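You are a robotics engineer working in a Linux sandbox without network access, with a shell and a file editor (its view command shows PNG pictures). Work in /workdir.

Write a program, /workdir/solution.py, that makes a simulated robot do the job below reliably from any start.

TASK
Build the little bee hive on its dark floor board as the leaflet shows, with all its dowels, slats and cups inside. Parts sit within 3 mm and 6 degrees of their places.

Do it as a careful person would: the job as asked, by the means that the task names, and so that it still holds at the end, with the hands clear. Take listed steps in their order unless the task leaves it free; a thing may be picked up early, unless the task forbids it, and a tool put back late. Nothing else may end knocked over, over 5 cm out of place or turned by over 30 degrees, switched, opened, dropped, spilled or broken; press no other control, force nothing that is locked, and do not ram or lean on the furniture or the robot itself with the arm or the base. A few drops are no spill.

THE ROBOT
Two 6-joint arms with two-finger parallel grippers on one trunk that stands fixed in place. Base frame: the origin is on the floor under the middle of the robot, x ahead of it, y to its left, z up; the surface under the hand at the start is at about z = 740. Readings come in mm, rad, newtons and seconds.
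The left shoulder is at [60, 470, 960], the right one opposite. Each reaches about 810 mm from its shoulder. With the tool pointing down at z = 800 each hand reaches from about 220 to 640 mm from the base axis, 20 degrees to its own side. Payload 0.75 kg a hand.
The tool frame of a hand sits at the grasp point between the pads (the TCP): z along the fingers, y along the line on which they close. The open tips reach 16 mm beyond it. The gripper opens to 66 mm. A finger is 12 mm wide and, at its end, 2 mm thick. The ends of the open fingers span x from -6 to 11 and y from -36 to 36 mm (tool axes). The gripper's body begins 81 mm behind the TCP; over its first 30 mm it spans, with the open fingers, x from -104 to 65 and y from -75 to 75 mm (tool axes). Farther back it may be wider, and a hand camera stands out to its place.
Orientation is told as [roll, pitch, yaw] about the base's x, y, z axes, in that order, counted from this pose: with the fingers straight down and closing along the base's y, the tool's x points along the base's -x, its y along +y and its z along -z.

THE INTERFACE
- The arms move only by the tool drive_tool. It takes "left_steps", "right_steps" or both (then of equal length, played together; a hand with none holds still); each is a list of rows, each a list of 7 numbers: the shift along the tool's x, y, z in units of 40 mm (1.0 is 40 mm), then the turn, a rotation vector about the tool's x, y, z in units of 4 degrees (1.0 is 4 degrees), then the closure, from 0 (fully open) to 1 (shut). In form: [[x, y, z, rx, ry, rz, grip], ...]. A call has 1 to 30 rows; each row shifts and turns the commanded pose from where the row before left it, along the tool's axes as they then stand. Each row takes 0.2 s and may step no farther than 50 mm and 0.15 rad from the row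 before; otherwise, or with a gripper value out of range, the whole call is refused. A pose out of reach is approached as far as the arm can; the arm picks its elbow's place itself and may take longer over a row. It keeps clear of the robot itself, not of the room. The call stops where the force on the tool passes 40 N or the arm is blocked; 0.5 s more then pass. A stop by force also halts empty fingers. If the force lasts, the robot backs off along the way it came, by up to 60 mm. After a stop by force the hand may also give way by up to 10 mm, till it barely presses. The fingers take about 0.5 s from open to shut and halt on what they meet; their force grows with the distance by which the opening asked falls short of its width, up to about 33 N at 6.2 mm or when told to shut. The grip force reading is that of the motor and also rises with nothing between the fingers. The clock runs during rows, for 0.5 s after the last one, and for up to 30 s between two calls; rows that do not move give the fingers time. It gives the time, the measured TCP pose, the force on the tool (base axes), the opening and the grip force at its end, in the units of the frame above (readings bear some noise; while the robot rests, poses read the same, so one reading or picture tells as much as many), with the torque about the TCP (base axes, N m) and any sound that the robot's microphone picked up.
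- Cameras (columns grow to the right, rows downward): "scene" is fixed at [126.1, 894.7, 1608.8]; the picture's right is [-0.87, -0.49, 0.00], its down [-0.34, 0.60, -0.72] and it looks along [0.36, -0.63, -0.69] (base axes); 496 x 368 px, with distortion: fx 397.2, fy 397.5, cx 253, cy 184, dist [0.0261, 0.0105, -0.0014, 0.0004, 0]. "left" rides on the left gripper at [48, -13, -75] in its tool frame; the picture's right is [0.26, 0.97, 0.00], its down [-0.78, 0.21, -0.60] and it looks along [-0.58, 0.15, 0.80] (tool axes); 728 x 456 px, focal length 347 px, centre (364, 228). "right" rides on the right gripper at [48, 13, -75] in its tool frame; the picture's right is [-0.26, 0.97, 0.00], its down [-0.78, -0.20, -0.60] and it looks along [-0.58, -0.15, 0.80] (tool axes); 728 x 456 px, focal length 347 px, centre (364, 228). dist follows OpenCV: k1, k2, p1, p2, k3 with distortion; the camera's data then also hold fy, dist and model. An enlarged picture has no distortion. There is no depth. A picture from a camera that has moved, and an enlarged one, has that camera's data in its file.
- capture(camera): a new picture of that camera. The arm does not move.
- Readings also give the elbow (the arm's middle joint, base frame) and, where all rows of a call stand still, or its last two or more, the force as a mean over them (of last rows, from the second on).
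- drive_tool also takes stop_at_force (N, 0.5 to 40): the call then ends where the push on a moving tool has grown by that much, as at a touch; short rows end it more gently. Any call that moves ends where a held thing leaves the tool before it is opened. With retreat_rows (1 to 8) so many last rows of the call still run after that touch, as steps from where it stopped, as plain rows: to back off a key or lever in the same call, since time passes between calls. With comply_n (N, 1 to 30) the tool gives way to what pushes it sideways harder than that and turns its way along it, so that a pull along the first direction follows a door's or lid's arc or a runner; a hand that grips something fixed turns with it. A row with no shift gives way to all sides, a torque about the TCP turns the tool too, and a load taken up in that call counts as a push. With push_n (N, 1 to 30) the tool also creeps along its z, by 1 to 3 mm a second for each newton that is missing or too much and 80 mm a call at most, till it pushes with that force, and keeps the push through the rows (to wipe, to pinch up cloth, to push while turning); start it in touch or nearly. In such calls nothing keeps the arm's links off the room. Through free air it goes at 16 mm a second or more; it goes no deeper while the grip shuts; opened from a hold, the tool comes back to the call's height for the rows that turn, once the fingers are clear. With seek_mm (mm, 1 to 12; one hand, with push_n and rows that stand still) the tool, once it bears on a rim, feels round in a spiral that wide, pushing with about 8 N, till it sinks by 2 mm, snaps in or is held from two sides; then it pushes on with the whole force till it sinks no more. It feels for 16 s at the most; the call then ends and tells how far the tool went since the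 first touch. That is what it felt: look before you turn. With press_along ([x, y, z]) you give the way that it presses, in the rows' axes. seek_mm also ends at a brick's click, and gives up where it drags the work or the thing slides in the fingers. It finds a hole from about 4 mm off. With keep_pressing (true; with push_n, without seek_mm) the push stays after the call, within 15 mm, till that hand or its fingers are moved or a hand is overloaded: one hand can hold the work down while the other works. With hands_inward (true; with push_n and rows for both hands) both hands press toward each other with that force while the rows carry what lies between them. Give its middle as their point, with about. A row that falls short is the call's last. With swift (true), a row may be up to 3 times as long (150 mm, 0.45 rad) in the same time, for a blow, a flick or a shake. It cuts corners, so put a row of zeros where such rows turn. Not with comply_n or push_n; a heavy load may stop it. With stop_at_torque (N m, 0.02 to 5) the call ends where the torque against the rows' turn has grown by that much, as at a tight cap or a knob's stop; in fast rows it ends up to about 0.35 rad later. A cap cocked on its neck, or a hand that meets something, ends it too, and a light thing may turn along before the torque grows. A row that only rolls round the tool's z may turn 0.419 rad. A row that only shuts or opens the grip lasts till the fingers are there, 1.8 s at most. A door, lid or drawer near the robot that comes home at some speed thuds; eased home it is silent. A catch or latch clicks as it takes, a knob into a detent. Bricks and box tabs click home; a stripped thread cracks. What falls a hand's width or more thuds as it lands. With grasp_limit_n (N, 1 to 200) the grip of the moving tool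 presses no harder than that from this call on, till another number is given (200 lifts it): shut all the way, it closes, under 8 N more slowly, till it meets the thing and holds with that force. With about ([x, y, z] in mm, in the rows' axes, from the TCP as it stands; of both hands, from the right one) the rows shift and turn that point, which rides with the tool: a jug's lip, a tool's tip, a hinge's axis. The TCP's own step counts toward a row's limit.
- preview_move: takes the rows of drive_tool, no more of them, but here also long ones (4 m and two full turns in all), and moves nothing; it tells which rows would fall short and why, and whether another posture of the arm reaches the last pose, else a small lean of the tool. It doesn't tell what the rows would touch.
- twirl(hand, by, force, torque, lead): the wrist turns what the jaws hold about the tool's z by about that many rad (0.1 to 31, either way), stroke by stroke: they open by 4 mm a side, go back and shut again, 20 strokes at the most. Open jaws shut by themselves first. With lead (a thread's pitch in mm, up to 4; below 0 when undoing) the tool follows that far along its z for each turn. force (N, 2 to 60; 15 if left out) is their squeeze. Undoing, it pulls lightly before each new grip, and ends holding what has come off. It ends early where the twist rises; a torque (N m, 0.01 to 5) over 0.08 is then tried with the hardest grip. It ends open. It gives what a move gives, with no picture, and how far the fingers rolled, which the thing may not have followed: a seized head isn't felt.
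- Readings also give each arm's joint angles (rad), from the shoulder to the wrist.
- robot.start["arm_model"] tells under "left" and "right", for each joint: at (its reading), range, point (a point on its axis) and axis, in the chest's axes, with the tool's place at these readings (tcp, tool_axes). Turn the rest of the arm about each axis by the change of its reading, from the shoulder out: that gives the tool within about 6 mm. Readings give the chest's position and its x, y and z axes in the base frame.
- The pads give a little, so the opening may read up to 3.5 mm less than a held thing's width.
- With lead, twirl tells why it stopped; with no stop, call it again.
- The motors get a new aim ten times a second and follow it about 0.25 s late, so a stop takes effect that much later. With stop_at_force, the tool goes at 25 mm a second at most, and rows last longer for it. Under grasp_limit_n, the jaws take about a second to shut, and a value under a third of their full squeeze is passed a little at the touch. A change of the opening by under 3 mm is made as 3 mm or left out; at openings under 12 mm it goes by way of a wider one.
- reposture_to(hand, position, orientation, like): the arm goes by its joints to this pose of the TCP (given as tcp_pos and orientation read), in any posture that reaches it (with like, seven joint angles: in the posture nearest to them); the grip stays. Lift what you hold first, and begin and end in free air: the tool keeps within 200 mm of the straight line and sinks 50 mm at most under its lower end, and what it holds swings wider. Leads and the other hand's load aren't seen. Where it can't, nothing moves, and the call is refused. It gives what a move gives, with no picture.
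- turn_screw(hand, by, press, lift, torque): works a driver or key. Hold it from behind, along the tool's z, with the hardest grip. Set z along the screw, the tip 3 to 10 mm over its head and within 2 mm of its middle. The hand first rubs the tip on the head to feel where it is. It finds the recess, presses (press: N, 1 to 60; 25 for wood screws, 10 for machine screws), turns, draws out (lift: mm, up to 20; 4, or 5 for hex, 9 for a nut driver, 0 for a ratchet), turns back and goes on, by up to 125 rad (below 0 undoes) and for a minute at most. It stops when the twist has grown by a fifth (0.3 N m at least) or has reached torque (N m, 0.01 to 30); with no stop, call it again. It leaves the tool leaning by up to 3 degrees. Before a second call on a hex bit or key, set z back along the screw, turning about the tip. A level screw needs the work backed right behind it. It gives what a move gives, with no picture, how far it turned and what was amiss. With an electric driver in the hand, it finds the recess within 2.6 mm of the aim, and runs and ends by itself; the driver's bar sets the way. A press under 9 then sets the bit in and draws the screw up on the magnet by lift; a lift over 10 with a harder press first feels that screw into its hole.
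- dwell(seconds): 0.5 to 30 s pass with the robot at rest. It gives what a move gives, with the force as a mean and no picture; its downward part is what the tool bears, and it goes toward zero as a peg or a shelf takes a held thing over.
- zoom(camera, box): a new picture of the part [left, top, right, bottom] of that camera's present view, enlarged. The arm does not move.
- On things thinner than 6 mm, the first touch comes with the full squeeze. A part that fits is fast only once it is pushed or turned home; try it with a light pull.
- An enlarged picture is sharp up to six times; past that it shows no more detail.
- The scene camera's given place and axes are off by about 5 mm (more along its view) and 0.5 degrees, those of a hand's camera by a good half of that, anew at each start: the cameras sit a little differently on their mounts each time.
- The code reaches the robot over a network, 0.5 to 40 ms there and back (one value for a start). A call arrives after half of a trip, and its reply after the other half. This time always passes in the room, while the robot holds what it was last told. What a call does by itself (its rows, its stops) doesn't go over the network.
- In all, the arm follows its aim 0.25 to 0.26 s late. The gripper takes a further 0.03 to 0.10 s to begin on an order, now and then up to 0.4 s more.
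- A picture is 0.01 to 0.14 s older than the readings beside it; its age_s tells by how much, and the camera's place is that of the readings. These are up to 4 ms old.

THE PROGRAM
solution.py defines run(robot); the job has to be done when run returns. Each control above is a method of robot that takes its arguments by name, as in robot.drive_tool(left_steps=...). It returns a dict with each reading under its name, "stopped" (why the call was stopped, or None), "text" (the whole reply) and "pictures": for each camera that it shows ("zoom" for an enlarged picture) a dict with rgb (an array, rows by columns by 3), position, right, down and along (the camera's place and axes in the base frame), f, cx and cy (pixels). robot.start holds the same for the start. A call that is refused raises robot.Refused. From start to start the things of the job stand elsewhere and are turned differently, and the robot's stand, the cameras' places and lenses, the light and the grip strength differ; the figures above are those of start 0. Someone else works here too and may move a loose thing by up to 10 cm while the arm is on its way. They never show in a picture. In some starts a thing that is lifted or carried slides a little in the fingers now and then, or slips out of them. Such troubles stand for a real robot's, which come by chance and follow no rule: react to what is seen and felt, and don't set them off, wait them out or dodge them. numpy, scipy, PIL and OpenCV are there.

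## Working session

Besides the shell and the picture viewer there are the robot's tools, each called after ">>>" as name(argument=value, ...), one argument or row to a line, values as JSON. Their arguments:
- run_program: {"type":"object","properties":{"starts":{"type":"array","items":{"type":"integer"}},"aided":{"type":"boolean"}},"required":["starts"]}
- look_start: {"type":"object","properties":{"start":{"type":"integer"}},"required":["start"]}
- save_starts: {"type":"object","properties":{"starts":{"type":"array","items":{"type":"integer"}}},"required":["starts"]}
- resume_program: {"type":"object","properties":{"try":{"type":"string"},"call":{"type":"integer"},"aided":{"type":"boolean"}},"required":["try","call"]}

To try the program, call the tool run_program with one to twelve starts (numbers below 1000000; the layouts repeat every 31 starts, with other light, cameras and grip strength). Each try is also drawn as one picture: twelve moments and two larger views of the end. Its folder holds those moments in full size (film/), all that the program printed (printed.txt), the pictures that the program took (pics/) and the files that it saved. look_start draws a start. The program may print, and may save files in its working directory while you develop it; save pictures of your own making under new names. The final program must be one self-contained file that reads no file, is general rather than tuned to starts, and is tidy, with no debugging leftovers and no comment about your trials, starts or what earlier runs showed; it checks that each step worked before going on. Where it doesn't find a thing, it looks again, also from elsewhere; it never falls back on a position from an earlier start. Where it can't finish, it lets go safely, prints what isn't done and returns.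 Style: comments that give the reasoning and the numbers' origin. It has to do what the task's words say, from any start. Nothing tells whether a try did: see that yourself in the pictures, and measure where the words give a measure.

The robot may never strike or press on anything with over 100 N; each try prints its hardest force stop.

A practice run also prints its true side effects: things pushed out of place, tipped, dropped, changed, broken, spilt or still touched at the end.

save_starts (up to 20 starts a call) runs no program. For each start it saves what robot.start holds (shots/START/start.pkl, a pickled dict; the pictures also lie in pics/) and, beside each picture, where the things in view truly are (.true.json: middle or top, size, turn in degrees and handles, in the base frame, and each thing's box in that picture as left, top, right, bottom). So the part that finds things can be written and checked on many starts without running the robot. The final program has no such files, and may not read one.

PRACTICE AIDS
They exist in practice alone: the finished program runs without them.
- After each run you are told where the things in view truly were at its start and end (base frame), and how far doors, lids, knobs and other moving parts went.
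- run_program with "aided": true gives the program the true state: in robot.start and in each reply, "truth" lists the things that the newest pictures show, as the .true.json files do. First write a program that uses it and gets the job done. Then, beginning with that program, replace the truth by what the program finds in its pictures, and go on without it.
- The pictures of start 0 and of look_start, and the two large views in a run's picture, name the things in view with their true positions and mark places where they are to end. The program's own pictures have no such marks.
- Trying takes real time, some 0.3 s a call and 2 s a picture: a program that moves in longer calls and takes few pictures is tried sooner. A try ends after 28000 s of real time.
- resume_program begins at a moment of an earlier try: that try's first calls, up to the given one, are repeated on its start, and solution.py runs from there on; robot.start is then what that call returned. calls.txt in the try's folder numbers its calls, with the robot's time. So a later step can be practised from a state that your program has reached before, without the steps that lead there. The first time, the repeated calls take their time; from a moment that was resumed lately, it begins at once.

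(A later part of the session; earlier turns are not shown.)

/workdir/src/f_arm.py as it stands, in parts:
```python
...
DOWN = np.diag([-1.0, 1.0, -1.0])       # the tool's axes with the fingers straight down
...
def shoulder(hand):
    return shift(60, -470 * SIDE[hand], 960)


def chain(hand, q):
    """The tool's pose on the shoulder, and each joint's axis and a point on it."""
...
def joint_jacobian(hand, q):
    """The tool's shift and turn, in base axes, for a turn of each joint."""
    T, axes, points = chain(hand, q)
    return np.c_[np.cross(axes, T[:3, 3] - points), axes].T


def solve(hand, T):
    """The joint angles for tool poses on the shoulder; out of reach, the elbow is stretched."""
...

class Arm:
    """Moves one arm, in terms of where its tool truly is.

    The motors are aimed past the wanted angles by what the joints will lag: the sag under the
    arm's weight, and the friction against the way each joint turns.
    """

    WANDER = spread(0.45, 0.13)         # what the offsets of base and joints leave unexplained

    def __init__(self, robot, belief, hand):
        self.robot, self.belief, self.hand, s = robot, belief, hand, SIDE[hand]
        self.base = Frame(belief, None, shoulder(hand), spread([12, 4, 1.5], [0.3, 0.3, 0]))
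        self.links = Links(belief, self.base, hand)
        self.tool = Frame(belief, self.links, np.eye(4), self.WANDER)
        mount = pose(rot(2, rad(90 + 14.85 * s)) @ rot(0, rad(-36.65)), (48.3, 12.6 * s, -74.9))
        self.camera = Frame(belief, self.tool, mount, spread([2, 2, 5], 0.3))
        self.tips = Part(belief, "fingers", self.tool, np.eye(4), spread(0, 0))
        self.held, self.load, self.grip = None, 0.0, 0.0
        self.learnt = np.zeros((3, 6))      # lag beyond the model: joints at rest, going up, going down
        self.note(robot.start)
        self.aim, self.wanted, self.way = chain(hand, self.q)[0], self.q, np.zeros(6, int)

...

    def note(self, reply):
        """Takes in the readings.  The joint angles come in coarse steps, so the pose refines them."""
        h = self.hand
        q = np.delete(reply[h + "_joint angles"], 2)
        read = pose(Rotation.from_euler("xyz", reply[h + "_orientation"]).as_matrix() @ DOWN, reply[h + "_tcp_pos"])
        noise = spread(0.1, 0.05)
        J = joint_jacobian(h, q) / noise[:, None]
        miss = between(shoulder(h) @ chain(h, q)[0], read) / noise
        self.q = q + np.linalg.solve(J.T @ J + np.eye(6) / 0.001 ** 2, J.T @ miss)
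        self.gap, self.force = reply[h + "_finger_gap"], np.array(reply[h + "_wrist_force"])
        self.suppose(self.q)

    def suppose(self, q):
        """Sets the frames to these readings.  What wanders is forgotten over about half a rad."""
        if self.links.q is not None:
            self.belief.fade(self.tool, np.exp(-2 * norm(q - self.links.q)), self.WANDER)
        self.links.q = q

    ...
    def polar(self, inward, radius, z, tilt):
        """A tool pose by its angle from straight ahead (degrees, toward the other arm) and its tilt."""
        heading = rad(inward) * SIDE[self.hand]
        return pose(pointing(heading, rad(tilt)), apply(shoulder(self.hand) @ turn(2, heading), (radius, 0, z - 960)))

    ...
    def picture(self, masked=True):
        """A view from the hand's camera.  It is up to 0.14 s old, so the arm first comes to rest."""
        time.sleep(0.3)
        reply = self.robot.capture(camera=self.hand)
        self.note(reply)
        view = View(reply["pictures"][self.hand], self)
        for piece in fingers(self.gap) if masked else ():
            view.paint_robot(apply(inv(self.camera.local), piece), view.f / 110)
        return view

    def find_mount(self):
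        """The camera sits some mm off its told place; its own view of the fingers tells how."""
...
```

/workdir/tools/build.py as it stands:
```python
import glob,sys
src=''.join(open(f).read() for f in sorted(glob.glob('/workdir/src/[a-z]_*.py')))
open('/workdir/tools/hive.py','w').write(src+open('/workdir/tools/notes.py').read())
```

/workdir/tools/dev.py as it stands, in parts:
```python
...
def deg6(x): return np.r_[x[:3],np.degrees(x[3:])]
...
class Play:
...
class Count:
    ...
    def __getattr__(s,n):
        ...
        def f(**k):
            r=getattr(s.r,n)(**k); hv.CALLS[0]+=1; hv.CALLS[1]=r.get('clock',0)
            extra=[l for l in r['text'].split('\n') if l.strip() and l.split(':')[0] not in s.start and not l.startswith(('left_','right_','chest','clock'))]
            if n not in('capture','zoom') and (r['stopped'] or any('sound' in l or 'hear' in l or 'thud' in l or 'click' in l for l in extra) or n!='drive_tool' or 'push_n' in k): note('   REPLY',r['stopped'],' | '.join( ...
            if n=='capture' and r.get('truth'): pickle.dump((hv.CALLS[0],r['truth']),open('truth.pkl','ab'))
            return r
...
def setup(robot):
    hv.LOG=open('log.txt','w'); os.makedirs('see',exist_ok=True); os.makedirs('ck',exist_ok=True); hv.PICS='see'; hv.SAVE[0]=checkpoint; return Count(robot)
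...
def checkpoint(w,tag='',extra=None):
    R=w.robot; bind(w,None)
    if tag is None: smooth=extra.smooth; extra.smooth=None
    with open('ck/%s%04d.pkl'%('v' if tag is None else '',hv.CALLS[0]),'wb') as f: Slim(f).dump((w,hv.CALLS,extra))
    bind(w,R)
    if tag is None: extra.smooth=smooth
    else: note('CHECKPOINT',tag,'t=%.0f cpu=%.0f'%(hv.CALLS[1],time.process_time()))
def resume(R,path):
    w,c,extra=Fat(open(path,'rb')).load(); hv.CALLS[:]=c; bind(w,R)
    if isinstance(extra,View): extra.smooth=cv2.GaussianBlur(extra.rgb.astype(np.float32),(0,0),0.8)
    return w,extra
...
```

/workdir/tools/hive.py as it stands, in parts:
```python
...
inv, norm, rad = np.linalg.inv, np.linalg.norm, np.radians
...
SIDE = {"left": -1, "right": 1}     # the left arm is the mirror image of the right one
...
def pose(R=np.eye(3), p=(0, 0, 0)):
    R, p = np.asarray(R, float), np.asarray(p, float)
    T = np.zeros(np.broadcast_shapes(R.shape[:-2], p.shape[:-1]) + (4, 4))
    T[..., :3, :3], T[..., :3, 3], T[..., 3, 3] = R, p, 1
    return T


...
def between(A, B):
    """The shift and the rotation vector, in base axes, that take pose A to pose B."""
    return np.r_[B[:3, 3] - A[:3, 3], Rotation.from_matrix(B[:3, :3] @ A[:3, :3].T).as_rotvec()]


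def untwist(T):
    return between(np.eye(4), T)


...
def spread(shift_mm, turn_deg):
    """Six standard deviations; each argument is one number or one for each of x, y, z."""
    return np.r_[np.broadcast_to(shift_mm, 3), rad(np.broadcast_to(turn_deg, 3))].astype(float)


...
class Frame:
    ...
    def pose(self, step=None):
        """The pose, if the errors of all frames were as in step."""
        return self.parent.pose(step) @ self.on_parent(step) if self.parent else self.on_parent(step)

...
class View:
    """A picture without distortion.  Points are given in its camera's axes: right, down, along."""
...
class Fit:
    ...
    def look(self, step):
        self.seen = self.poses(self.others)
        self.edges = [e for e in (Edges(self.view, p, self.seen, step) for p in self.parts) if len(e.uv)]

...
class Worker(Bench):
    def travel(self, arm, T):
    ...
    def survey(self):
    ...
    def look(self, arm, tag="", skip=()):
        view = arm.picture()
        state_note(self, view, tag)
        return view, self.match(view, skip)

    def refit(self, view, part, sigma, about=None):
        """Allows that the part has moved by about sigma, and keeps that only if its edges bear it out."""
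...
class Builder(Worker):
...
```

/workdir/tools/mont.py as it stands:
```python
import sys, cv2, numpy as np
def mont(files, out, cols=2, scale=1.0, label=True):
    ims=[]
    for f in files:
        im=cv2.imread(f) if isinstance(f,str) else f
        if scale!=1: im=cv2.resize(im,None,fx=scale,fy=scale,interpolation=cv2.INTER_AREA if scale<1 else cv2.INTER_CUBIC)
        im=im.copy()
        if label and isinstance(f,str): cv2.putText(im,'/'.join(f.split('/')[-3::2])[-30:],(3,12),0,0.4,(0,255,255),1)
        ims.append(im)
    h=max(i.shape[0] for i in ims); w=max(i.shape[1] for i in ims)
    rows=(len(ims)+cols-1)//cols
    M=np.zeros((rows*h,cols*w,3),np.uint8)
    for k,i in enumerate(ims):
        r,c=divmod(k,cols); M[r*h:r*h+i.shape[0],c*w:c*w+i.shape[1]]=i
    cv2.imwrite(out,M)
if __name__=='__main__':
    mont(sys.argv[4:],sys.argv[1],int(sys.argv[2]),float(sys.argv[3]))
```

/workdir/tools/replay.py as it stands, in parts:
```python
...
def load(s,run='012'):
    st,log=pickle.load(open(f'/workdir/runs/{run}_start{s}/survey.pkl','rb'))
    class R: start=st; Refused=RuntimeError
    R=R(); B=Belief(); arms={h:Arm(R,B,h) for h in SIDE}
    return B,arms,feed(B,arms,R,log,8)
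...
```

>>> run_program(
  starts=[1,11,6,15,10,8],
  aided=true,
)

```text
start 1: the program ran to its end; ended at 4 s after 3 calls; force stops 0; side effects: none; picture: runs/015_start1/film.png
truly, at the start (base frame, mm): nest box middle [526.0, 340.0, 770.0], turned -5.0 degrees; brood box middle [468.0, 590.0, 765.0], turned 87.0 degrees; honey box middle [600.0, -99.0, 762.0], turned -87.0 degrees; hive lid middle [648.0, -305.0, 759.0], turned -77.0 degrees; hive dowel middle [361.0, 204.0, 755.0], turned -99.0 degrees; hive dowel middle [532.0, 473.0, 755.0], turned -110.0 degrees; hive dowel middle [294.0, 185.0, 755.0], turned -33.0 degrees; hive dowel middle [345.0, 501.0, 755.0], turned -19.0 degrees; hive dowel middle [345.0, 441.0, 755.0], turned 40.0 degrees; hive dowel middle [290.0, 97.0, 755.0], turned 30.0 degrees; entrance plate middle [281.0, 359.0, 765.0], turned 62.0 degrees; bamboo slat middle [386.0, -58.0, 756.0], turned -97.0 degrees; bamboo slat middle [381.0, -99.0, 756.0], turned -97.0 degrees; bamboo slat middle [376.0, -140.0, 756.0], turned -97.0 degrees; feeder cup middle [439.0, -286.0, 753.0], turned 139.0 degrees; feeder cup middle [272.0, -158.0, 753.0], turned -18.0 degrees
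truly, at the end (base frame, mm): nest box middle [526.0, 340.0, 770.0], turned -5.0 degrees; brood box middle [468.0, 590.0, 765.0], turned 87.0 degrees; honey box middle [600.0, -99.0, 762.0], turned -87.0 degrees; hive lid middle [648.0, -305.0, 759.0], turned -77.0 degrees; hive dowel middle [532.0, 473.0, 755.0], turned -110.0 degrees; hive dowel middle [345.0, 501.0, 755.0], turned -19.0 degrees; hive dowel middle [345.0, 441.0, 755.0], turned 40.0 degrees; entrance plate middle [281.0, 359.0, 765.0], turned 62.0 degrees; bamboo slat middle [386.0, -58.0, 756.0], turned -97.0 degrees; bamboo slat middle [381.0, -99.0, 756.0], turned -97.0 degrees; bamboo slat middle [376.0, -140.0, 756.0], turned -97.0 degrees; feeder cup middle [439.0, -286.0, 753.0], turned 139.0 degrees; feeder cup middle [272.0, -158.0, 753.0], turned -18.0 degrees; vent bung middle [289.0, 416.0, 754.0], turned -46.0 degrees; slat rest middle [381.0, -99.0, 746.0], turned -97.0 degrees; dowel block middle [365.0, 325.0, 749.0], turned -90.0 degrees

start 11: the program ran to its end; ended at 4 s after 3 calls; force stops 0; side effects: none; picture: runs/015_start11/film.png
truly, at the start (base frame, mm): nest box middle [579.0, 261.0, 770.0], turned -173.0 degrees; brood box middle [555.0, 483.0, 765.0], turned 169.0 degrees; honey box middle [578.0, -190.0, 762.0], turned 99.0 degrees; hive lid middle [618.0, -478.0, 759.0], turned 124.0 degrees; hive dowel middle [396.0, 396.0, 755.0], turned -25.0 degrees; hive dowel middle [391.0, 342.0, 755.0], turned 172.0 degrees; hive dowel middle [274.0, 406.0, 755.0], turned 80.0 degrees; hive dowel middle [428.0, 372.0, 755.0], turned -14.0 degrees; hive dowel middle [437.0, 212.0, 755.0], turned -141.0 degrees; hive dowel middle [324.0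, 75.0, 755.0], turned -142.0 degrees; entrance plate middle [393.0, 444.0, 765.0], turned 1.0 degrees; bamboo slat middle [367.0, -148.0, 756.0], turned -84.0 degrees; bamboo slat middle [372.0, -189.0, 756.0], turned -84.0 degrees; bamboo slat middle [376.0, -230.0, 756.0], turned -84.0 degrees; feeder cup middle [300.0, 23.0, 753.0], turned -96.0 degrees; feeder cup middle [481.0, -316.0, 753.0], turned -120.0 degrees
truly, at the end (base frame, mm): nest box middle [579.0, 261.0, 770.0], turned -173.0 degrees; brood box middle [555.0, 483.0, 765.0], turned 169.0 degrees; honey box middle [578.0, -190.0, 762.0], turned 99.0 degrees; hive lid middle [618.0, -478.0, 759.0], turned 124.0 degrees; hive dowel middle [396.0, 396.0, 755.0], turned -25.0 degrees; hive dowel middle [391.0, 342.0, 755.0], turned 172.0 degrees; hive dowel middle [274.0, 406.0, 755.0], turned 80.0 degrees; hive dowel middle [428.0, 372.0, 755.0], turned -14.0 degrees; hive dowel middle [437.0, 212.0, 755.0], turned -141.0 degrees; hive dowel middle [324.0, 75.0, 755.0], turned -142.0 degrees; entrance plate middle [393.0, 444.0, 765.0], turned 1.0 degrees; bamboo slat middle [367.0, -148.0, 756.0], turned -84.0 degrees; bamboo slat middle [372.0, -189.0, 756.0], turned -84.0 degrees; bamboo slat middle [376.0, -230.0, 756.0], turned -84.0 degrees; feeder cup middle [300.0, 23.0, 753.0], turned -96.0 degrees; feeder cup middle [481.0, -316.0, 753.0], turned -120.0 degrees

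start 6: the program ran to its end; ended at 4 s after 3 calls; force stops 0; side effects: none; picture: runs/015_start6/film.png
truly, at the start (base frame, mm): nest box middle [574.0, 438.0, 770.0], turned 100.0 degrees; brood box middle [566.0, 711.0, 765.0], turned -49.0 degrees; honey box middle [558.0, 7.0, 762.0], turned -95.0 degrees; hive lid middle [563.0, -224.0, 759.0], turned -59.0 degrees; hive dowel middle [438.0, 454.0, 755.0], turned -31.0 degrees; hive dowel middle [325.0, 301.0, 755.0], turned -85.0 degrees; hive dowel middle [394.0, 586.0, 755.0], turned 121.0 degrees; hive dowel middle [271.0, 384.0, 755.0], turned 116.0 degrees; hive dowel middle [353.0, 225.0, 755.0], turned -129.0 degrees; hive dowel middle [281.0, 159.0, 755.0], turned 144.0 degrees; entrance plate middle [552.0, 566.0, 765.0], turned 160.0 degrees; bamboo slat middle [365.0, 39.0, 756.0], turned -114.0 degrees; bamboo slat middle [348.0, 1.0, 756.0], turned -114.0 degrees; bamboo slat middle [331.0, -37.0, 756.0], turned -114.0 degrees; feeder cup middle [344.0, 147.0, 753.0], turned -50.0 degrees; feeder cup middle [398.0, -243.0, 753.0], turned -93.0 degrees
truly, at the end (base frame, mm): nest box middle [574.0, 438.0, 770.0], turned 100.0 degrees; brood box middle [566.0, 711.0, 765.0], turned -49.0 degrees; honey box middle [558.0, 7.0, 762.0], turned -95.0 degrees; hive lid middle [563.0, -224.0, 759.0], turned -59.0 degrees; hive dowel middle [438.0, 454.0, 755.0], turned -31.0 degrees; hive dowel middle [325.0, 301.0, 755.0], turned -85.0 degrees; hive dowel middle [394.0, 586.0, 755.0], turned 121.0 degrees; hive dowel middle [271.0, 384.0, 755.0], turned 116.0 degrees; hive dowel middle [353.0, 225.0, 755.0], turned -129.0 degrees; hive dowel middle [281.0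, 159.0, 755.0], turned 144.0 degrees; entrance plate middle [552.0, 566.0, 765.0], turned 160.0 degrees; bamboo slat middle [365.0, 39.0, 756.0], turned -114.0 degrees; bamboo slat middle [348.0, 1.0, 756.0], turned -114.0 degrees; bamboo slat middle [331.0, -37.0, 756.0], turned -114.0 degrees; feeder cup middle [344.0, 147.0, 753.0], turned -50.0 degrees; feeder cup middle [398.0, -243.0, 753.0], turned -93.0 degrees

start 15: the program ran to its end; ended at 5 s after 3 calls; force stops 0; side effects: none; picture: runs/015_start15/film.png
truly, at the start (base frame, mm): nest box middle [572.0, 182.0, 770.0], turned 8.0 degrees; brood box middle [607.0, 425.0, 765.0], turned 171.0 degrees; honey box middle [607.0, -310.0, 762.0], turned -9.0 degrees; hive lid middle [587.0, -525.0, 759.0], turned 93.0 degrees; hive dowel middle [353.0, 278.0, 755.0], turned 68.0 degrees; hive dowel middle [342.0, 161.0, 755.0], turned -24.0 degrees; hive dowel middle [325.0, 46.0, 755.0], turned -57.0 degrees; hive dowel middle [364.0, -75.0, 755.0], turned -106.0 degrees; hive dowel middle [320.0, 365.0, 755.0], turned 156.0 degrees; hive dowel middle [354.0, 367.0, 755.0], turned -145.0 degrees; entrance plate middle [383.0, 36.0, 765.0], turned 171.0 degrees; bamboo slat middle [407.0, -233.0, 756.0], turned -85.0 degrees; bamboo slat middle [411.0, -274.0, 756.0], turned -85.0 degrees; bamboo slat middle [415.0, -315.0, 756.0], turned -85.0 degrees; feeder cup middle [446.0, -463.0, 753.0], turned 53.0 degrees; feeder cup middle [378.0, -485.0, 753.0], turned -99.0 degrees
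truly, at the end (base frame, mm): nest box middle [572.0, 182.0, 770.0], turned 8.0 degrees; brood box middle [607.0, 425.0, 765.0], turned 171.0 degrees; honey box middle [607.0, -310.0, 762.0], turned -9.0 degrees; hive lid middle [587.0, -525.0, 759.0], turned 93.0 degrees; hive dowel middle [353.0, 278.0, 755.0], turned 68.0 degrees; hive dowel middle [342.0, 161.0, 755.0], turned -24.0 degrees; hive dowel middle [320.0, 365.0, 755.0], turned 156.0 degrees; hive dowel middle [354.0, 367.0, 755.0], turned -145.0 degrees; entrance plate middle [383.0, 36.0, 765.0], turned 171.0 degrees; bamboo slat middle [407.0, -233.0, 756.0], turned -85.0 degrees; bamboo slat middle [411.0, -274.0, 756.0], turned -85.0 degrees; bamboo slat middle [415.0, -315.0, 756.0], turned -85.0 degrees; feeder cup middle [446.0, -463.0, 753.0], turned 53.0 degrees; feeder cup middle [378.0, -485.0, 753.0], turned -99.0 degrees; vent bung middle [349.0, 317.0, 754.0], turned 65.0 degrees; slat rest middle [411.0, -274.0, 746.0], turned -85.0 degrees

start 10: the program ran to its end; ended at 4 s after 3 calls; force stops 0; side effects: none; picture: runs/015_start10/film.png
truly, at the start (base frame, mm): nest box middle [686.0, 355.0, 770.0], turned 87.0 degrees; brood box middle [603.0, 601.0, 765.0], turned -170.0 degrees; honey box middle [701.0, -116.0, 762.0], turned 3.0 degrees; hive lid middle [627.0, -368.0, 759.0], turned -124.0 degrees; hive dowel middle [393.0, 477.0, 755.0], turned 79.0 degrees; hive dowel middle [447.0, 525.0, 755.0], turned 70.0 degrees; hive dowel middle [547.0, 255.0, 755.0], turned 14.0 degrees; hive dowel middle [383.0, 391.0, 755.0], turned 72.0 degrees; hive dowel middle [556.0, 315.0, 755.0], turned 163.0 degrees; hive dowel middle [422.0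, 112.0, 755.0], turned -137.0 degrees; entrance plate middle [532.0, 437.0, 765.0], turned -117.0 degrees; bamboo slat middle [504.0, -41.0, 756.0], turned -74.0 degrees; bamboo slat middle [515.0, -80.0, 756.0], turned -74.0 degrees; bamboo slat middle [527.0, -120.0, 756.0], turned -74.0 degrees; feeder cup middle [478.0, -239.0, 753.0], turned 98.0 degrees; feeder cup middle [404.0, -191.0, 753.0], turned -161.0 degrees
truly, at the end (base frame, mm): nest box middle [686.0, 355.0, 770.0], turned 87.0 degrees; brood box middle [603.0, 601.0, 765.0], turned -170.0 degrees; honey box middle [701.0, -116.0, 762.0], turned 3.0 degrees; hive lid middle [627.0, -368.0, 759.0], turned -124.0 degrees; hive dowel middle [393.0, 477.0, 755.0], turned 79.0 degrees; hive dowel middle [447.0, 525.0, 755.0], turned 70.0 degrees; hive dowel middle [547.0, 255.0, 755.0], turned 14.0 degrees; hive dowel middle [383.0, 391.0, 755.0], turned 72.0 degrees; hive dowel middle [556.0, 315.0, 755.0], turned 163.0 degrees; hive dowel middle [422.0, 112.0, 755.0], turned -137.0 degrees; entrance plate middle [532.0, 437.0, 765.0], turned -117.0 degrees; bamboo slat middle [504.0, -41.0, 756.0], turned -74.0 degrees; bamboo slat middle [515.0, -80.0, 756.0], turned -74.0 degrees; bamboo slat middle [527.0, -120.0, 756.0], turned -74.0 degrees; feeder cup middle [478.0, -239.0, 753.0], turned 98.0 degrees; feeder cup middle [404.0, -191.0, 753.0], turned -161.0 degrees

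start 8: the program ran to its end; ended at 3 s after 3 calls; force stops 0; side effects: none; picture: runs/015_start8/film.png
truly, at the start (base frame, mm): nest box middle [570.0, 463.0, 770.0], turned 132.0 degrees; brood box middle [527.0, 742.0, 765.0], turned -100.0 degrees; honey box middle [577.0, -2.0, 762.0], turned 69.0 degrees; hive lid middle [637.0, -242.0, 759.0], turned -37.0 degrees; hive dowel middle [283.0, 613.0, 755.0], turned -109.0 degrees; hive dowel middle [619.0, 610.0, 755.0], turned 80.0 degrees; hive dowel middle [303.0, 418.0, 755.0], turned -173.0 degrees; hive dowel middle [354.0, 193.0, 755.0], turned 178.0 degrees; hive dowel middle [326.0, 311.0, 755.0], turned -166.0 degrees; hive dowel middle [302.0, 564.0, 755.0], turned 9.0 degrees; entrance plate middle [341.0, 245.0, 765.0], turned 97.0 degrees; bamboo slat middle [362.0, 42.0, 756.0], turned -87.0 degrees; bamboo slat middle [364.0, 1.0, 756.0], turned -87.0 degrees; bamboo slat middle [366.0, -41.0, 756.0], turned -87.0 degrees; feeder cup middle [287.0, -102.0, 753.0], turned -150.0 degrees; feeder cup middle [444.0, -182.0, 753.0], turned 43.0 degrees
truly, at the end (base frame, mm): nest box middle [570.0, 463.0, 770.0], turned 132.0 degrees; brood box middle [527.0, 742.0, 765.0], turned -100.0 degrees; honey box middle [577.0, -2.0, 762.0], turned 69.0 degrees; hive lid middle [637.0, -242.0, 759.0], turned -37.0 degrees; hive dowel middle [283.0, 613.0, 755.0], turned -109.0 degrees; hive dowel middle [619.0, 610.0, 755.0], turned 80.0 degrees; hive dowel middle [303.0, 418.0, 755.0], turned -173.0 degrees; hive dowel middle [354.0, 193.0, 755.0], turned 178.0 degrees; hive dowel middle [326.0, 311.0, 755.0], turned -166.0 degrees; hive dowel middle [302.0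, 564.0, 755.0], turned 9.0 degrees; entrance plate middle [341.0, 245.0, 765.0], turned 97.0 degrees; bamboo slat middle [362.0, 42.0, 756.0], turned -87.0 degrees; bamboo slat middle [364.0, 1.0, 756.0], turned -87.0 degrees; bamboo slat middle [366.0, -41.0, 756.0], turned -87.0 degrees; feeder cup middle [287.0, -102.0, 753.0], turned -150.0 degrees; feeder cup middle [444.0, -182.0, 753.0], turned 43.0 degrees
```

```bash
cd /workdir && tail -20 runs/015_start1/log.txt
```

```text
1 travel left 12 [-1.3 -0.9  3.0 -0.8 -1.0 -0.1]
3 Traceback (most recent call last):
  File "solution.py", line 7, in run
    w.survey(); checkpoint(w,'survey')
    ~~~~~~~~^^
  File "/workdir/tools/hive.py", line 1357, in survey
    arm.find_mount()
    ~~~~~~~~~~~~~~^^
  File "/workdir/tools/hive.py", line 1021, in find_mount
    fit = Fit(self.picture(masked=False), [self.tips])
              ~~~~~~~~~~~~^^^^^^^^^^^^^^
  File "/workdir/tools/hive.py", line 1010, in picture
    self.note(reply)
    ~~~~~~~~~^^^^^^^
  File "/workdir/tools/hive.py", line 884, in note
    q = np.delete(reply[h + "_joint angles"], 2)
                  ~~~~~^^^^^^^^^^^^^^^^^^^^^
KeyError: 'left_joint angles'

3 CHECKPOINT failed t=0 cpu=1
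```

```bash
cd /workdir && python3 - <<'E'
p='src/f_arm.py'; s=open(p).read()
a=s.index('    def note(self, reply):'); b=s.index('    def suppose(')
s=s[:a]+'''    def note(self, reply):
        """Takes in the readings; gives the tool's pose as it is read."""
        h = self.hand
        read = pose(Rotation.from_euler("xyz", reply[h + "_orientation"]).as_matrix() @ DOWN, reply[h + "_tcp_pos"])
        self.gap, self.force = reply[h + "_finger_gap"], np.array(reply[h + "_wrist_force"])
        self.refine(np.delete(reply[h + "_joint angles"], 2), read)
        return read

    def refine(self, q, read):
        """The joint angles come in coarse steps, so the pose refines them."""
        noise = spread(0.1, 0.05)
        J = joint_jacobian(self.hand, q) / noise[:, None]
        miss = between(shoulder(self.hand) @ chain(self.hand, q)[0], read) / noise
        self.q = q + np.linalg.solve(J.T @ J + np.eye(6) / 0.002 ** 2, J.T @ miss)
        self.suppose(self.q)

'''+s[b:]
s=s.replace('''        self.note(robot.start)
''','''        self.from_camera = inv(told_pose(robot.start["pictures"][hand])) @ self.note(robot.start)
''')
s=s.replace('''        reply = self.robot.capture(camera=self.hand)
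        self.note(reply)
        view = View(reply["pictures"][self.hand], self)
''','''        picture = self.robot.capture(camera=self.hand)["pictures"][self.hand]
        note("   crept", deg6(between(shoulder(self.hand) @ chain(self.hand, self.q)[0], told_pose(picture) @ self.from_camera)))
        self.refine(self.q, told_pose(picture) @ self.from_camera)
        view = View(picture, self)
''')
s=s.replace('''class Arm:
''','''def told_pose(picture):
    return pose(np.transpose([picture[axis] for axis in ("right", "down", "along")]), picture["position"])


class Arm:
''')
open(p,'w').write(s)
E
python3 tools/build.py; cat tools/survey_test.py | head -12; python3 - <<'E'
import sys; sys.path.insert(0,'/workdir/tools')
from dev import *
st,log=pickle.load(open('/workdir/runs/013_start1/survey.pkl','rb'))
print(st['pictures'].keys(), [ (n,list(r.keys())[:8]) for n,k,r in log if n=='capture'][:1])
hv.LOG=sys.stdout; hv.move_note=lambda *a:None
P=Play(st,log); w=Builder(P); a=w.arms['left']
for n,k,r in log[:14]:
    if n=='drive_tool' and 'left_steps' in k: a.note(r); P.log.pop(0)
    elif n=='capture' and k['camera']=='left': a.picture()
    else: P.log.pop(0)
E
```

```text
import sys; sys.path.insert(0,'/workdir/tools')
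from replay import *
for s in map(int,sys.argv[1:]):
    st,log=pickle.load(open(f'/workdir/runs/{"013" if s not in (4,6,15) else "012"}_start{s}/survey.pkl','rb'))
    class R: start=st; Refused=RuntimeError
    R=R(); b=Bench(R); views=feed(b.belief,b.arms,R,log,8); hv.LOG=open(f'/tmp/h{s}.log','w'); t=time.time()
    for arm in b.arms.values():
        own=[v for v in views if v.arm is arm]
        for kind in ('nest','brood','honey','lid')[::-SIDE[arm.hand]]:
            if not arm.aligned and not b.all(kind): b.hunt(kind,own,1); b.align(own)
    for kind,n in THINGS.items():
        if n>len(b.all(kind)): got=b.hunt(kind,views,n-len(b.all(kind)))
dict_keys(['scene', 'right', 'left']) [('capture', ['stopped', 'text', 'taken', 'pictures'])]
0    crept [-0.3  0.3 -0.4 -0.0  0.1 -0.1]
0    crept [-0.4  0.3 -0.4 -0.0  0.1 -0.1]
0    crept [-0.3  0.3 -0.4 -0.0  0.1 -0.1]
0    crept [-0.0  0.2 -0.5  0.0  0.0 -0.1]
```

```bash
cd /workdir && python3 - <<'E'
import sys; sys.path.insert(0,'/workdir/tools')
from dev import *
np.set_printoptions(precision=2)
def rd(r,h): return pose(Rotation.from_euler("xyz", r[h + "_orientation"]).as_matrix() @ DOWN, r[h + "_tcp_pos"])
for s in (0,1,5):
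    st,log=pickle.load(open(f'/workdir/runs/013_start{s}/survey.pkl','rb'))
    for h in SIDE:
        M0=inv(rd(st,h))@told_pose(st['pictures'][h]); D=[]
        for n,k,r in log:
            if n=='drive_tool': last=r
            elif n=='capture' and k['camera']==h: D.append(deg6(untwist(inv(rd(last,h))@told_pose(r['pictures'][h])@inv(M0))))
        D=np.array(D); print(s,h,D[:4].mean(0),D[:4].std(0),'|',D[4:].mean(0),D[4:].std(0), M0[:3,3])
print([r for n,k,r in log if n=='capture'][0]['text'],[r for n,k,r in log if n=='capture'][0]['taken'])
E
```

```text
0 left [ 0.18 -0.36 -0.02  0.09  0.01  0.09] [0.14 0.15 0.09 0.04 0.01 0.03] | [ 0.08  0.05  0.07  0.01 -0.00  0.07] [0.39 0.24 0.22 0.06 0.03 0.03] [ 47.96 -12.48 -75.40]
0 right [-0.22 -0.32  0.43 -0.11  0.02 -0.05] [0.15 0.14 0.10 0.02 0.03 0.03] | [-0.24  0.43  0.20 -0.03  0.05 -0.05] [0.31 0.50 0.28 0.05 0.04 0.04] [ 49.46  12.73 -74.44]
1 left [-0.03  0.39  0.43 -0.04  0.07  0.07] [0.13 0.10 0.01 0.00 0.04 0.01] | [-0.30  0.17  0.24 -0.07  0.03  0.08] [0.26 0.23 0.13 0.03 0.05 0.02] [ 48.92 -13.03 -75.32]
1 right [-0.06 -0.09 -0.40  0.08 -0.03  0.01] [0.06 0.09 0.09 0.03 0.03 0.02] | [ 0.30 -0.31 -0.13  0.05  0.02  0.02] [0.42 0.29 0.17 0.03 0.05 0.03] [ 47.50  12.50 -74.38]
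5 left [-0.09  0.17  0.21 -0.05  0.04  0.03] [0.05 0.05 0.03 0.02 0.01 0.03] | [-0.10 -0.07  0.12 -0.04  0.01  0.02] [0.29 0.17 0.20 0.04 0.05 0.04] [ 48.58 -12.72 -75.13]
5 right [-0.24  0.41  0.04 -0.05 -0.02  0.00] [0.02 0.05 0.09 0.02 0.01 0.02] | [ 0.18 -0.05  0.14 -0.05  0.02 -0.02] [0.26 0.21 0.13 0.02 0.04 0.01] [ 47.84  12.24 -74.61]
taken 
```

```bash
cd /workdir && python3 - <<'E'
p='src/f_arm.py'; s=open(p).read()
a=s.index('    def note(self, reply):'); b=s.index('    def suppose(')
s=s[:a]+'''    def note(self, reply):
        """Takes in the readings.  The joint angles come in coarse steps, so the pose refines them."""
        h = self.hand
        q = np.delete(reply[h + "_joint angles"], 2)
        read = pose(Rotation.from_euler("xyz", reply[h + "_orientation"]).as_matrix() @ DOWN, reply[h + "_tcp_pos"])
        noise = spread(0.1, 0.05)
        J = joint_jacobian(h, q) / noise[:, None]
        miss = between(shoulder(h) @ chain(h, q)[0], read) / noise
        self.q = q + np.linalg.solve(J.T @ J + np.eye(6) / 0.001 ** 2, J.T @ miss)
        self.gap, self.force = reply[h + "_finger_gap"], np.array(reply[h + "_wrist_force"])
        self.suppose(self.q)

'''+s[b:]
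s=s.replace('''        self.from_camera = inv(told_pose(robot.start["pictures"][hand])) @ self.note(robot.start)
''','''        self.note(robot.start)
''')
s=s.replace('''        picture = self.robot.capture(camera=self.hand)["pictures"][self.hand]
        note("   crept", deg6(between(shoulder(self.hand) @ chain(self.hand, self.q)[0], told_pose(picture) @ self.from_camera)))
        self.refine(self.q, told_pose(picture) @ self.from_camera)
        view = View(picture, self)
''','''        view = View(self.robot.capture(camera=self.hand)["pictures"][self.hand], self)
''')
s=s.replace('''def told_pose(picture):
    return pose(np.transpose([picture[axis] for axis in ("right", "down", "along")]), picture["position"])


''','')
open(p,'w').write(s)
p='tools/dev.py'; s=open(p).read()
s=s.replace('''            if n=='capture' and r.get('truth')''','''            pickle.dump((hv.CALLS[0],n,k,{a:({c:{x:y for x,y in p.items() if x!='rgb'} for c,p in b.items()} if a=='pictures' else b) for a,b in r.items() if a not in('text','truth')}),open('replies.pkl','ab'))
            if n=='capture' and r.get('truth')''')
open(p,'w').write(s)
E
python3 tools/build.py; mkdir -p /tmp/t && cd /tmp/t && python3 - <<'E'
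import sys; sys.path.insert(0,'/workdir/tools')
from dev import *
st,log=pickle.load(open('/workdir/runs/013_start1/survey.pkl','rb'))
class Loose(Play):
    def __getattr__(s,n):
        if n.startswith('__'): raise AttributeError(n)
        def f(**k):
            if n=='capture':
                while s.log[0][0]!='capture': s.log.pop(0)
            elif s.log[0][0]=='capture' : return s.last
            s.last0=s.log.pop(0)[2]
            if n!='capture': s.last=s.last0
            return s.last0
        return f
R=setup(Loose(st,log)); w=Builder(R); a=w.arms['left']
w.travel(a,a.polar(-22,240,1070,-22)); a.find_mount(); print(w.look(a,'x')[1]); checkpoint(w,'t'); print(os.listdir('ck')); print(resume(R,'ck/'+sorted(os.listdir('ck'))[-1]))
E
```

```text
Traceback (most recent call last):
  File "<stdin>", line 16, in <module>
  File "/workdir/tools/hive.py", line 1404, in look
    view = arm.picture()
  File "/workdir/tools/hive.py", line 1009, in picture
    view = View(self.robot.capture(camera=self.hand)["pictures"][self.hand], self)
                ~~~~~~~~~~~~~~~~~~~~~~~~~~~~~~~~~~~~~~~~~~~~~~~~^^^^^^^^^^^
KeyError: 'left'
```

```bash
cd /tmp/t && python3 - <<'E'
import sys; sys.path.insert(0,'/workdir/tools')
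from dev import *
st,log=pickle.load(open('/workdir/runs/013_start1/survey.pkl','rb'))
class Loose(Play):
    def __getattr__(s,n):
        if n.startswith('__'): raise AttributeError(n)
        def f(**k):
            if n=='capture':
                while s.log[0][0]!='capture': s.log.pop(0)
            elif s.log[0][0]=='capture' : return s.last
            s.last0=s.log.pop(0)[2]
            if n!='capture': s.last=s.last0
            return s.last0
        return f
R=setup(Loose(st,log)); w=Builder(R)
w.survey(); print([p.kind for p in w.parts]); checkpoint(w,'t')
k=[r for n,k,r in log if n=='capture' and k['camera']=='left'][9]; i=[r for _,_,r in log].index(k) if 0 else [j for j,x in enumerate(log) if x[2] is k][0]
a=w.arms['left']; a.note(log[i-1][2]); R.r.log=[log[i]]
v,seen=w.look(a,'x'); print({p.kind:q for p,q in seen.items()}); print(w.refit(v,list(seen)[0],spread(2,2)))
print(resume(R,'ck/'+sorted(os.listdir('ck'))[-1]))
E
```

```text
['nest', 'lid', 'brood', 'honey', 'floor', 'tray', 'leaflet', 'slat', 'slat', 'slat', 'rest', 'plate', 'cup', 'cup', 'bung', 'dowel', 'dowel', 'dowel', 'dowel', 'dowel', 'dowel']
{'nest': (np.float64(0.9361694054186948), 311), 'brood': (np.float64(0.9634558793446423), 72), 'honey': (np.float64(0.9355896693344223), 26), 'floor': (np.float64(0.9256560122520504), 150), 'tray': (np.float64(0.9242134965591039), 199), 'slat': (np.float64(0.0), 0), 'rest': (np.float64(0.0), 0), 'plate': (np.float64(0.8258333778737442), 46), 'bung': (np.float64(0.8813712864679335), 18), 'dowel': (np.float64(0.8966829109739493), 22)}
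0.9318783114993282
(<hive.Builder object at 0x7f5a38693390>, <hive.View object at 0x7f5a38356c10>)
```

>>> run_program(
  starts=[1,11,6,15,10,8],
  aided=true,
)

```text
start 1: the program ran to its end; ended at 247 s after 173 calls; force stops 1, the hardest at 47 N; side effects: hive gate is still touched; picture: runs/016_start1/film.png
truly, at the start (base frame, mm): nest box middle [526.0, 340.0, 770.0], turned -5.0 degrees; brood box middle [468.0, 590.0, 765.0], turned 87.0 degrees; honey box middle [600.0, -99.0, 762.0], turned -87.0 degrees; hive lid middle [648.0, -305.0, 759.0], turned -77.0 degrees; hive dowel middle [361.0, 204.0, 755.0], turned -99.0 degrees; hive dowel middle [532.0, 473.0, 755.0], turned -110.0 degrees; hive dowel middle [294.0, 185.0, 755.0], turned -33.0 degrees; hive dowel middle [345.0, 501.0, 755.0], turned -19.0 degrees; hive dowel middle [345.0, 441.0, 755.0], turned 40.0 degrees; hive dowel middle [290.0, 97.0, 755.0], turned 30.0 degrees; entrance plate middle [281.0, 359.0, 765.0], turned 62.0 degrees; bamboo slat middle [386.0, -58.0, 756.0], turned -97.0 degrees; bamboo slat middle [381.0, -99.0, 756.0], turned -97.0 degrees; bamboo slat middle [376.0, -140.0, 756.0], turned -97.0 degrees; feeder cup middle [439.0, -286.0, 753.0], turned 139.0 degrees; feeder cup middle [272.0, -158.0, 753.0], turned -18.0 degrees
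truly, at the end (base frame, mm): nest box middle [496.0, 121.0, 800.0], turned -90.0 degrees; brood box middle [468.0, 590.0, 765.0], turned 87.0 degrees; honey box middle [600.0, -99.0, 762.0], turned -87.0 degrees; hive lid middle [648.0, -305.0, 759.0], turned -77.0 degrees; hive dowel middle [532.0, 473.0, 755.0], turned -110.0 degrees; hive dowel middle [294.0, 185.0, 755.0], turned -33.0 degrees; hive dowel middle [345.0, 501.0, 755.0], turned -19.0 degrees; hive dowel middle [290.0, 97.0, 755.0], turned 30.0 degrees; entrance plate middle [415.0, 115.0, 854.0], turned -91.0 degrees; bamboo slat middle [386.0, -58.0, 756.0], turned -97.0 degrees; bamboo slat middle [381.0, -99.0, 756.0], turned -97.0 degrees; bamboo slat middle [376.0, -140.0, 756.0], turned -97.0 degrees; feeder cup middle [272.0, -158.0, 753.0], turned -18.0 degrees; vent bung middle [289.0, 416.0, 754.0], turned -46.0 degrees; hive floor middle [493.0, 120.0, 755.0], turned -90.0 degrees; dowel block middle [365.0, 325.0, 749.0], turned -90.0 degrees

start 11: the program ran to its end; ended at 344 s after 222 calls; force stops 0; side effects: none; picture: runs/016_start11/film.png
truly, at the start (base frame, mm): nest box middle [579.0, 261.0, 770.0], turned -173.0 degrees; brood box middle [555.0, 483.0, 765.0], turned 169.0 degrees; honey box middle [578.0, -190.0, 762.0], turned 99.0 degrees; hive lid middle [618.0, -478.0, 759.0], turned 124.0 degrees; hive dowel middle [396.0, 396.0, 755.0], turned -25.0 degrees; hive dowel middle [391.0, 342.0, 755.0], turned 172.0 degrees; hive dowel middle [274.0, 406.0, 755.0], turned 80.0 degrees; hive dowel middle [428.0, 372.0, 755.0], turned -14.0 degrees; hive dowel middle [437.0, 212.0, 755.0], turned -141.0 degrees; hive dowel middle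 [324.0, 75.0, 755.0], turned -142.0 degrees; entrance plate middle [393.0, 444.0, 765.0], turned 1.0 degrees; bamboo slat middle [367.0, -148.0, 756.0], turned -84.0 degrees; bamboo slat middle [372.0, -189.0, 756.0], turned -84.0 degrees; bamboo slat middle [376.0, -230.0, 756.0], turned -84.0 degrees; feeder cup middle [300.0, 23.0, 753.0], turned -96.0 degrees; feeder cup middle [481.0, -316.0, 753.0], turned -120.0 degrees
truly, at the end (base frame, mm): nest box middle [503.0, 13.0, 800.0], turned -88.0 degrees; brood box middle [555.0, 483.0, 765.0], turned 169.0 degrees; honey box middle [578.0, -190.0, 762.0], turned 99.0 degrees; hive lid middle [618.0, -478.0, 759.0], turned 124.0 degrees; hive dowel middle [396.0, 396.0, 755.0], turned -25.0 degrees; hive dowel middle [391.0, 342.0, 755.0], turned 172.0 degrees; hive dowel middle [274.0, 406.0, 755.0], turned 80.0 degrees; hive dowel middle [428.0, 372.0, 755.0], turned -14.0 degrees; entrance plate middle [364.0, 18.0, 755.0], turned -119.0 degrees; bamboo slat middle [367.0, -148.0, 756.0], turned -84.0 degrees; bamboo slat middle [372.0, -189.0, 756.0], turned -84.0 degrees; bamboo slat middle [376.0, -230.0, 756.0], turned -84.0 degrees; feeder cup middle [300.0, 23.0, 753.0], turned -96.0 degrees; feeder cup middle [481.0, -316.0, 753.0], turned -120.0 degrees; vent bung middle [275.0, 285.0, 754.0], turned -30.0 degrees; hive floor middle [499.0, 14.0, 755.0], turned -88.0 degrees

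start 6: the program ran to its end; ended at 250 s after 173 calls; force stops 0; side effects: hive gate is still touched; picture: runs/016_start6/film.png
truly, at the start (base frame, mm): nest box middle [574.0, 438.0, 770.0], turned 100.0 degrees; brood box middle [566.0, 711.0, 765.0], turned -49.0 degrees; honey box middle [558.0, 7.0, 762.0], turned -95.0 degrees; hive lid middle [563.0, -224.0, 759.0], turned -59.0 degrees; hive dowel middle [438.0, 454.0, 755.0], turned -31.0 degrees; hive dowel middle [325.0, 301.0, 755.0], turned -85.0 degrees; hive dowel middle [394.0, 586.0, 755.0], turned 121.0 degrees; hive dowel middle [271.0, 384.0, 755.0], turned 116.0 degrees; hive dowel middle [353.0, 225.0, 755.0], turned -129.0 degrees; hive dowel middle [281.0, 159.0, 755.0], turned 144.0 degrees; entrance plate middle [552.0, 566.0, 765.0], turned 160.0 degrees; bamboo slat middle [365.0, 39.0, 756.0], turned -114.0 degrees; bamboo slat middle [348.0, 1.0, 756.0], turned -114.0 degrees; bamboo slat middle [331.0, -37.0, 756.0], turned -114.0 degrees; feeder cup middle [344.0, 147.0, 753.0], turned -50.0 degrees; feeder cup middle [398.0, -243.0, 753.0], turned -93.0 degrees
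truly, at the end (base frame, mm): nest box middle [495.0, 220.0, 800.0], turned -90.0 degrees; brood box middle [566.0, 711.0, 765.0], turned -49.0 degrees; honey box middle [558.0, 7.0, 762.0], turned -95.0 degrees; hive lid middle [563.0, -224.0, 759.0], turned -59.0 degrees; hive dowel middle [438.0, 454.0, 755.0], turned -31.0 degrees; hive dowel middle [394.0, 586.0, 755.0], turned 121.0 degrees; hive dowel middle [271.0, 384.0, 755.0], turned 116.0 degrees; hive dowel middle [281.0, 159.0, 755.0], turned 144.0 degrees; entrance plate middle [415.0, 217.0, 854.0], turned -92.0 degrees; bamboo slat middle [365.0, 39.0, 756.0], turned -114.0 degrees; bamboo slat middle [348.0, 1.0, 756.0], turned -114.0 degrees; bamboo slat middle [331.0, -37.0, 756.0], turned -114.0 degrees; feeder cup middle [344.0, 147.0, 753.0], turned -50.0 degrees; feeder cup middle [398.0, -243.0, 753.0], turned -93.0 degrees; vent bung middle [307.0, 252.0, 754.0], turned 28.0 degrees; hive floor middle [492.0, 220.0, 755.0], turned -90.0 degrees

start 15: the program ran to its end; ended at 706 s after 494 calls; force stops 0; side effects: none; picture: runs/016_start15/film.png
truly, at the start (base frame, mm): nest box middle [572.0, 182.0, 770.0], turned 8.0 degrees; brood box middle [607.0, 425.0, 765.0], turned 171.0 degrees; honey box middle [607.0, -310.0, 762.0], turned -9.0 degrees; hive lid middle [587.0, -525.0, 759.0], turned 93.0 degrees; hive dowel middle [353.0, 278.0, 755.0], turned 68.0 degrees; hive dowel middle [342.0, 161.0, 755.0], turned -24.0 degrees; hive dowel middle [325.0, 46.0, 755.0], turned -57.0 degrees; hive dowel middle [364.0, -75.0, 755.0], turned -106.0 degrees; hive dowel middle [320.0, 365.0, 755.0], turned 156.0 degrees; hive dowel middle [354.0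, 367.0, 755.0], turned -145.0 degrees; entrance plate middle [383.0, 36.0, 765.0], turned 171.0 degrees; bamboo slat middle [407.0, -233.0, 756.0], turned -85.0 degrees; bamboo slat middle [411.0, -274.0, 756.0], turned -85.0 degrees; bamboo slat middle [415.0, -315.0, 756.0], turned -85.0 degrees; feeder cup middle [446.0, -463.0, 753.0], turned 53.0 degrees; feeder cup middle [378.0, -485.0, 753.0], turned -99.0 degrees
truly, at the end (base frame, mm): nest box middle [544.0, -31.0, 800.0], turned -90.0 degrees; brood box middle [548.0, -31.0, 855.0], turned -89.0 degrees; honey box middle [640.0, -257.0, 762.0], turned -10.0 degrees; hive lid middle [587.0, -525.0, 759.0], turned 93.0 degrees; hive dowel middle [504.0, -101.0, 881.0], turned -26.0 degrees; hive dowel middle [502.0, 38.0, 881.0], turned 62.0 degrees; entrance plate middle [458.0, -31.0, 799.0], turned -90.0 degrees; bamboo slat middle [550.0, 5.0, 825.0], turned -90.0 degrees; bamboo slat middle [549.0, -31.0, 825.0], turned -90.0 degrees; bamboo slat middle [549.0, -67.0, 825.0], turned 90.0 degrees; feeder cup middle [446.0, -463.0, 753.0], turned 53.0 degrees; feeder cup middle [378.0, -485.0, 753.0], turned -99.0 degrees; vent bung middle [349.0, 317.0, 754.0], turned 65.0 degrees; slat rest middle [411.0, -274.0, 746.0], turned -85.0 degrees; hive floor middle [543.0, -30.0, 755.0], turned -90.0 degrees

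start 10: the program ran to its end; ended at 178 s after 128 calls; force stops 0; side effects: none; picture: runs/016_start10/film.png
truly, at the start (base frame, mm): nest box middle [686.0, 355.0, 770.0], turned 87.0 degrees; brood box middle [603.0, 601.0, 765.0], turned -170.0 degrees; honey box middle [701.0, -116.0, 762.0], turned 3.0 degrees; hive lid middle [627.0, -368.0, 759.0], turned -124.0 degrees; hive dowel middle [393.0, 477.0, 755.0], turned 79.0 degrees; hive dowel middle [447.0, 525.0, 755.0], turned 70.0 degrees; hive dowel middle [547.0, 255.0, 755.0], turned 14.0 degrees; hive dowel middle [383.0, 391.0, 755.0], turned 72.0 degrees; hive dowel middle [556.0, 315.0, 755.0], turned 163.0 degrees; hive dowel middle [422.0, 112.0, 755.0], turned -137.0 degrees; entrance plate middle [532.0, 437.0, 765.0], turned -117.0 degrees; bamboo slat middle [504.0, -41.0, 756.0], turned -74.0 degrees; bamboo slat middle [515.0, -80.0, 756.0], turned -74.0 degrees; bamboo slat middle [527.0, -120.0, 756.0], turned -74.0 degrees; feeder cup middle [478.0, -239.0, 753.0], turned 98.0 degrees; feeder cup middle [404.0, -191.0, 753.0], turned -161.0 degrees
truly, at the end (base frame, mm): nest box middle [680.0, 404.0, 770.0], turned 83.0 degrees; brood box middle [603.0, 601.0, 765.0], turned -170.0 degrees; honey box middle [701.0, -116.0, 762.0], turned 3.0 degrees; hive lid middle [627.0, -368.0, 759.0], turned -124.0 degrees; hive dowel middle [393.0, 477.0, 755.0], turned 79.0 degrees; hive dowel middle [556.0, 190.0, 771.0], turned -170.0 degrees; hive dowel middle [555.0, 50.0, 771.0], turned 59.0 degrees; hive dowel middle [383.0, 391.0, 755.0], turned 72.0 degrees; hive dowel middle [556.0, 315.0, 755.0], turned 163.0 degrees; hive dowel middle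 [422.0, 112.0, 755.0], turned -137.0 degrees; entrance plate middle [532.0, 437.0, 765.0], turned -117.0 degrees; vent bung middle [482.0, 468.0, 754.0], turned 160.0 degrees; leaflet middle [929.0, 396.0, 873.0], turned -86.0 degrees; dowel block middle [465.0, 325.0, 749.0], turned -90.0 degrees; hive floor middle [593.0, 120.0, 755.0], turned -90.0 degrees

start 8: the program ran to its end; ended at 639 s after 456 calls; force stops 0; side effects: none; picture: runs/016_start8/film.png
truly, at the start (base frame, mm): nest box middle [570.0, 463.0, 770.0], turned 132.0 degrees; brood box middle [527.0, 742.0, 765.0], turned -100.0 degrees; honey box middle [577.0, -2.0, 762.0], turned 69.0 degrees; hive lid middle [637.0, -242.0, 759.0], turned -37.0 degrees; hive dowel middle [283.0, 613.0, 755.0], turned -109.0 degrees; hive dowel middle [619.0, 610.0, 755.0], turned 80.0 degrees; hive dowel middle [303.0, 418.0, 755.0], turned -173.0 degrees; hive dowel middle [354.0, 193.0, 755.0], turned 178.0 degrees; hive dowel middle [326.0, 311.0, 755.0], turned -166.0 degrees; hive dowel middle [302.0, 564.0, 755.0], turned 9.0 degrees; entrance plate middle [341.0, 245.0, 765.0], turned 97.0 degrees; bamboo slat middle [362.0, 42.0, 756.0], turned -87.0 degrees; bamboo slat middle [364.0, 1.0, 756.0], turned -87.0 degrees; bamboo slat middle [366.0, -41.0, 756.0], turned -87.0 degrees; feeder cup middle [287.0, -102.0, 753.0], turned -150.0 degrees; feeder cup middle [444.0, -182.0, 753.0], turned 43.0 degrees
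truly, at the end (base frame, mm): nest box middle [493.0, 222.0, 800.0], turned -90.0 degrees; brood box middle [497.0, 223.0, 855.0], turned -90.0 degrees; honey box middle [577.0, -2.0, 762.0], turned 69.0 degrees; hive lid middle [637.0, -242.0, 759.0], turned -37.0 degrees; hive dowel middle [452.0, 154.0, 881.0], turned -19.0 degrees; hive dowel middle [452.0, 294.0, 881.0], turned 113.0 degrees; entrance plate middle [407.0, 222.0, 799.0], turned -90.0 degrees; bamboo slat middle [499.0, 257.0, 825.0], turned -90.0 degrees; bamboo slat middle [498.0, 221.0, 825.0], turned -90.0 degrees; bamboo slat middle [499.0, 186.0, 825.0], turned -90.0 degrees; feeder cup middle [287.0, -102.0, 753.0], turned -150.0 degrees; feeder cup middle [444.0, -182.0, 753.0], turned 43.0 degrees; vent bung middle [357.0, 629.0, 754.0], turned 163.0 degrees; slat rest middle [364.0, 1.0, 746.0], turned -87.0 degrees; hive floor middle [492.0, 220.0, 755.0], turned -90.0 degrees; dowel block middle [365.0, 425.0, 749.0], turned -90.0 degrees
```

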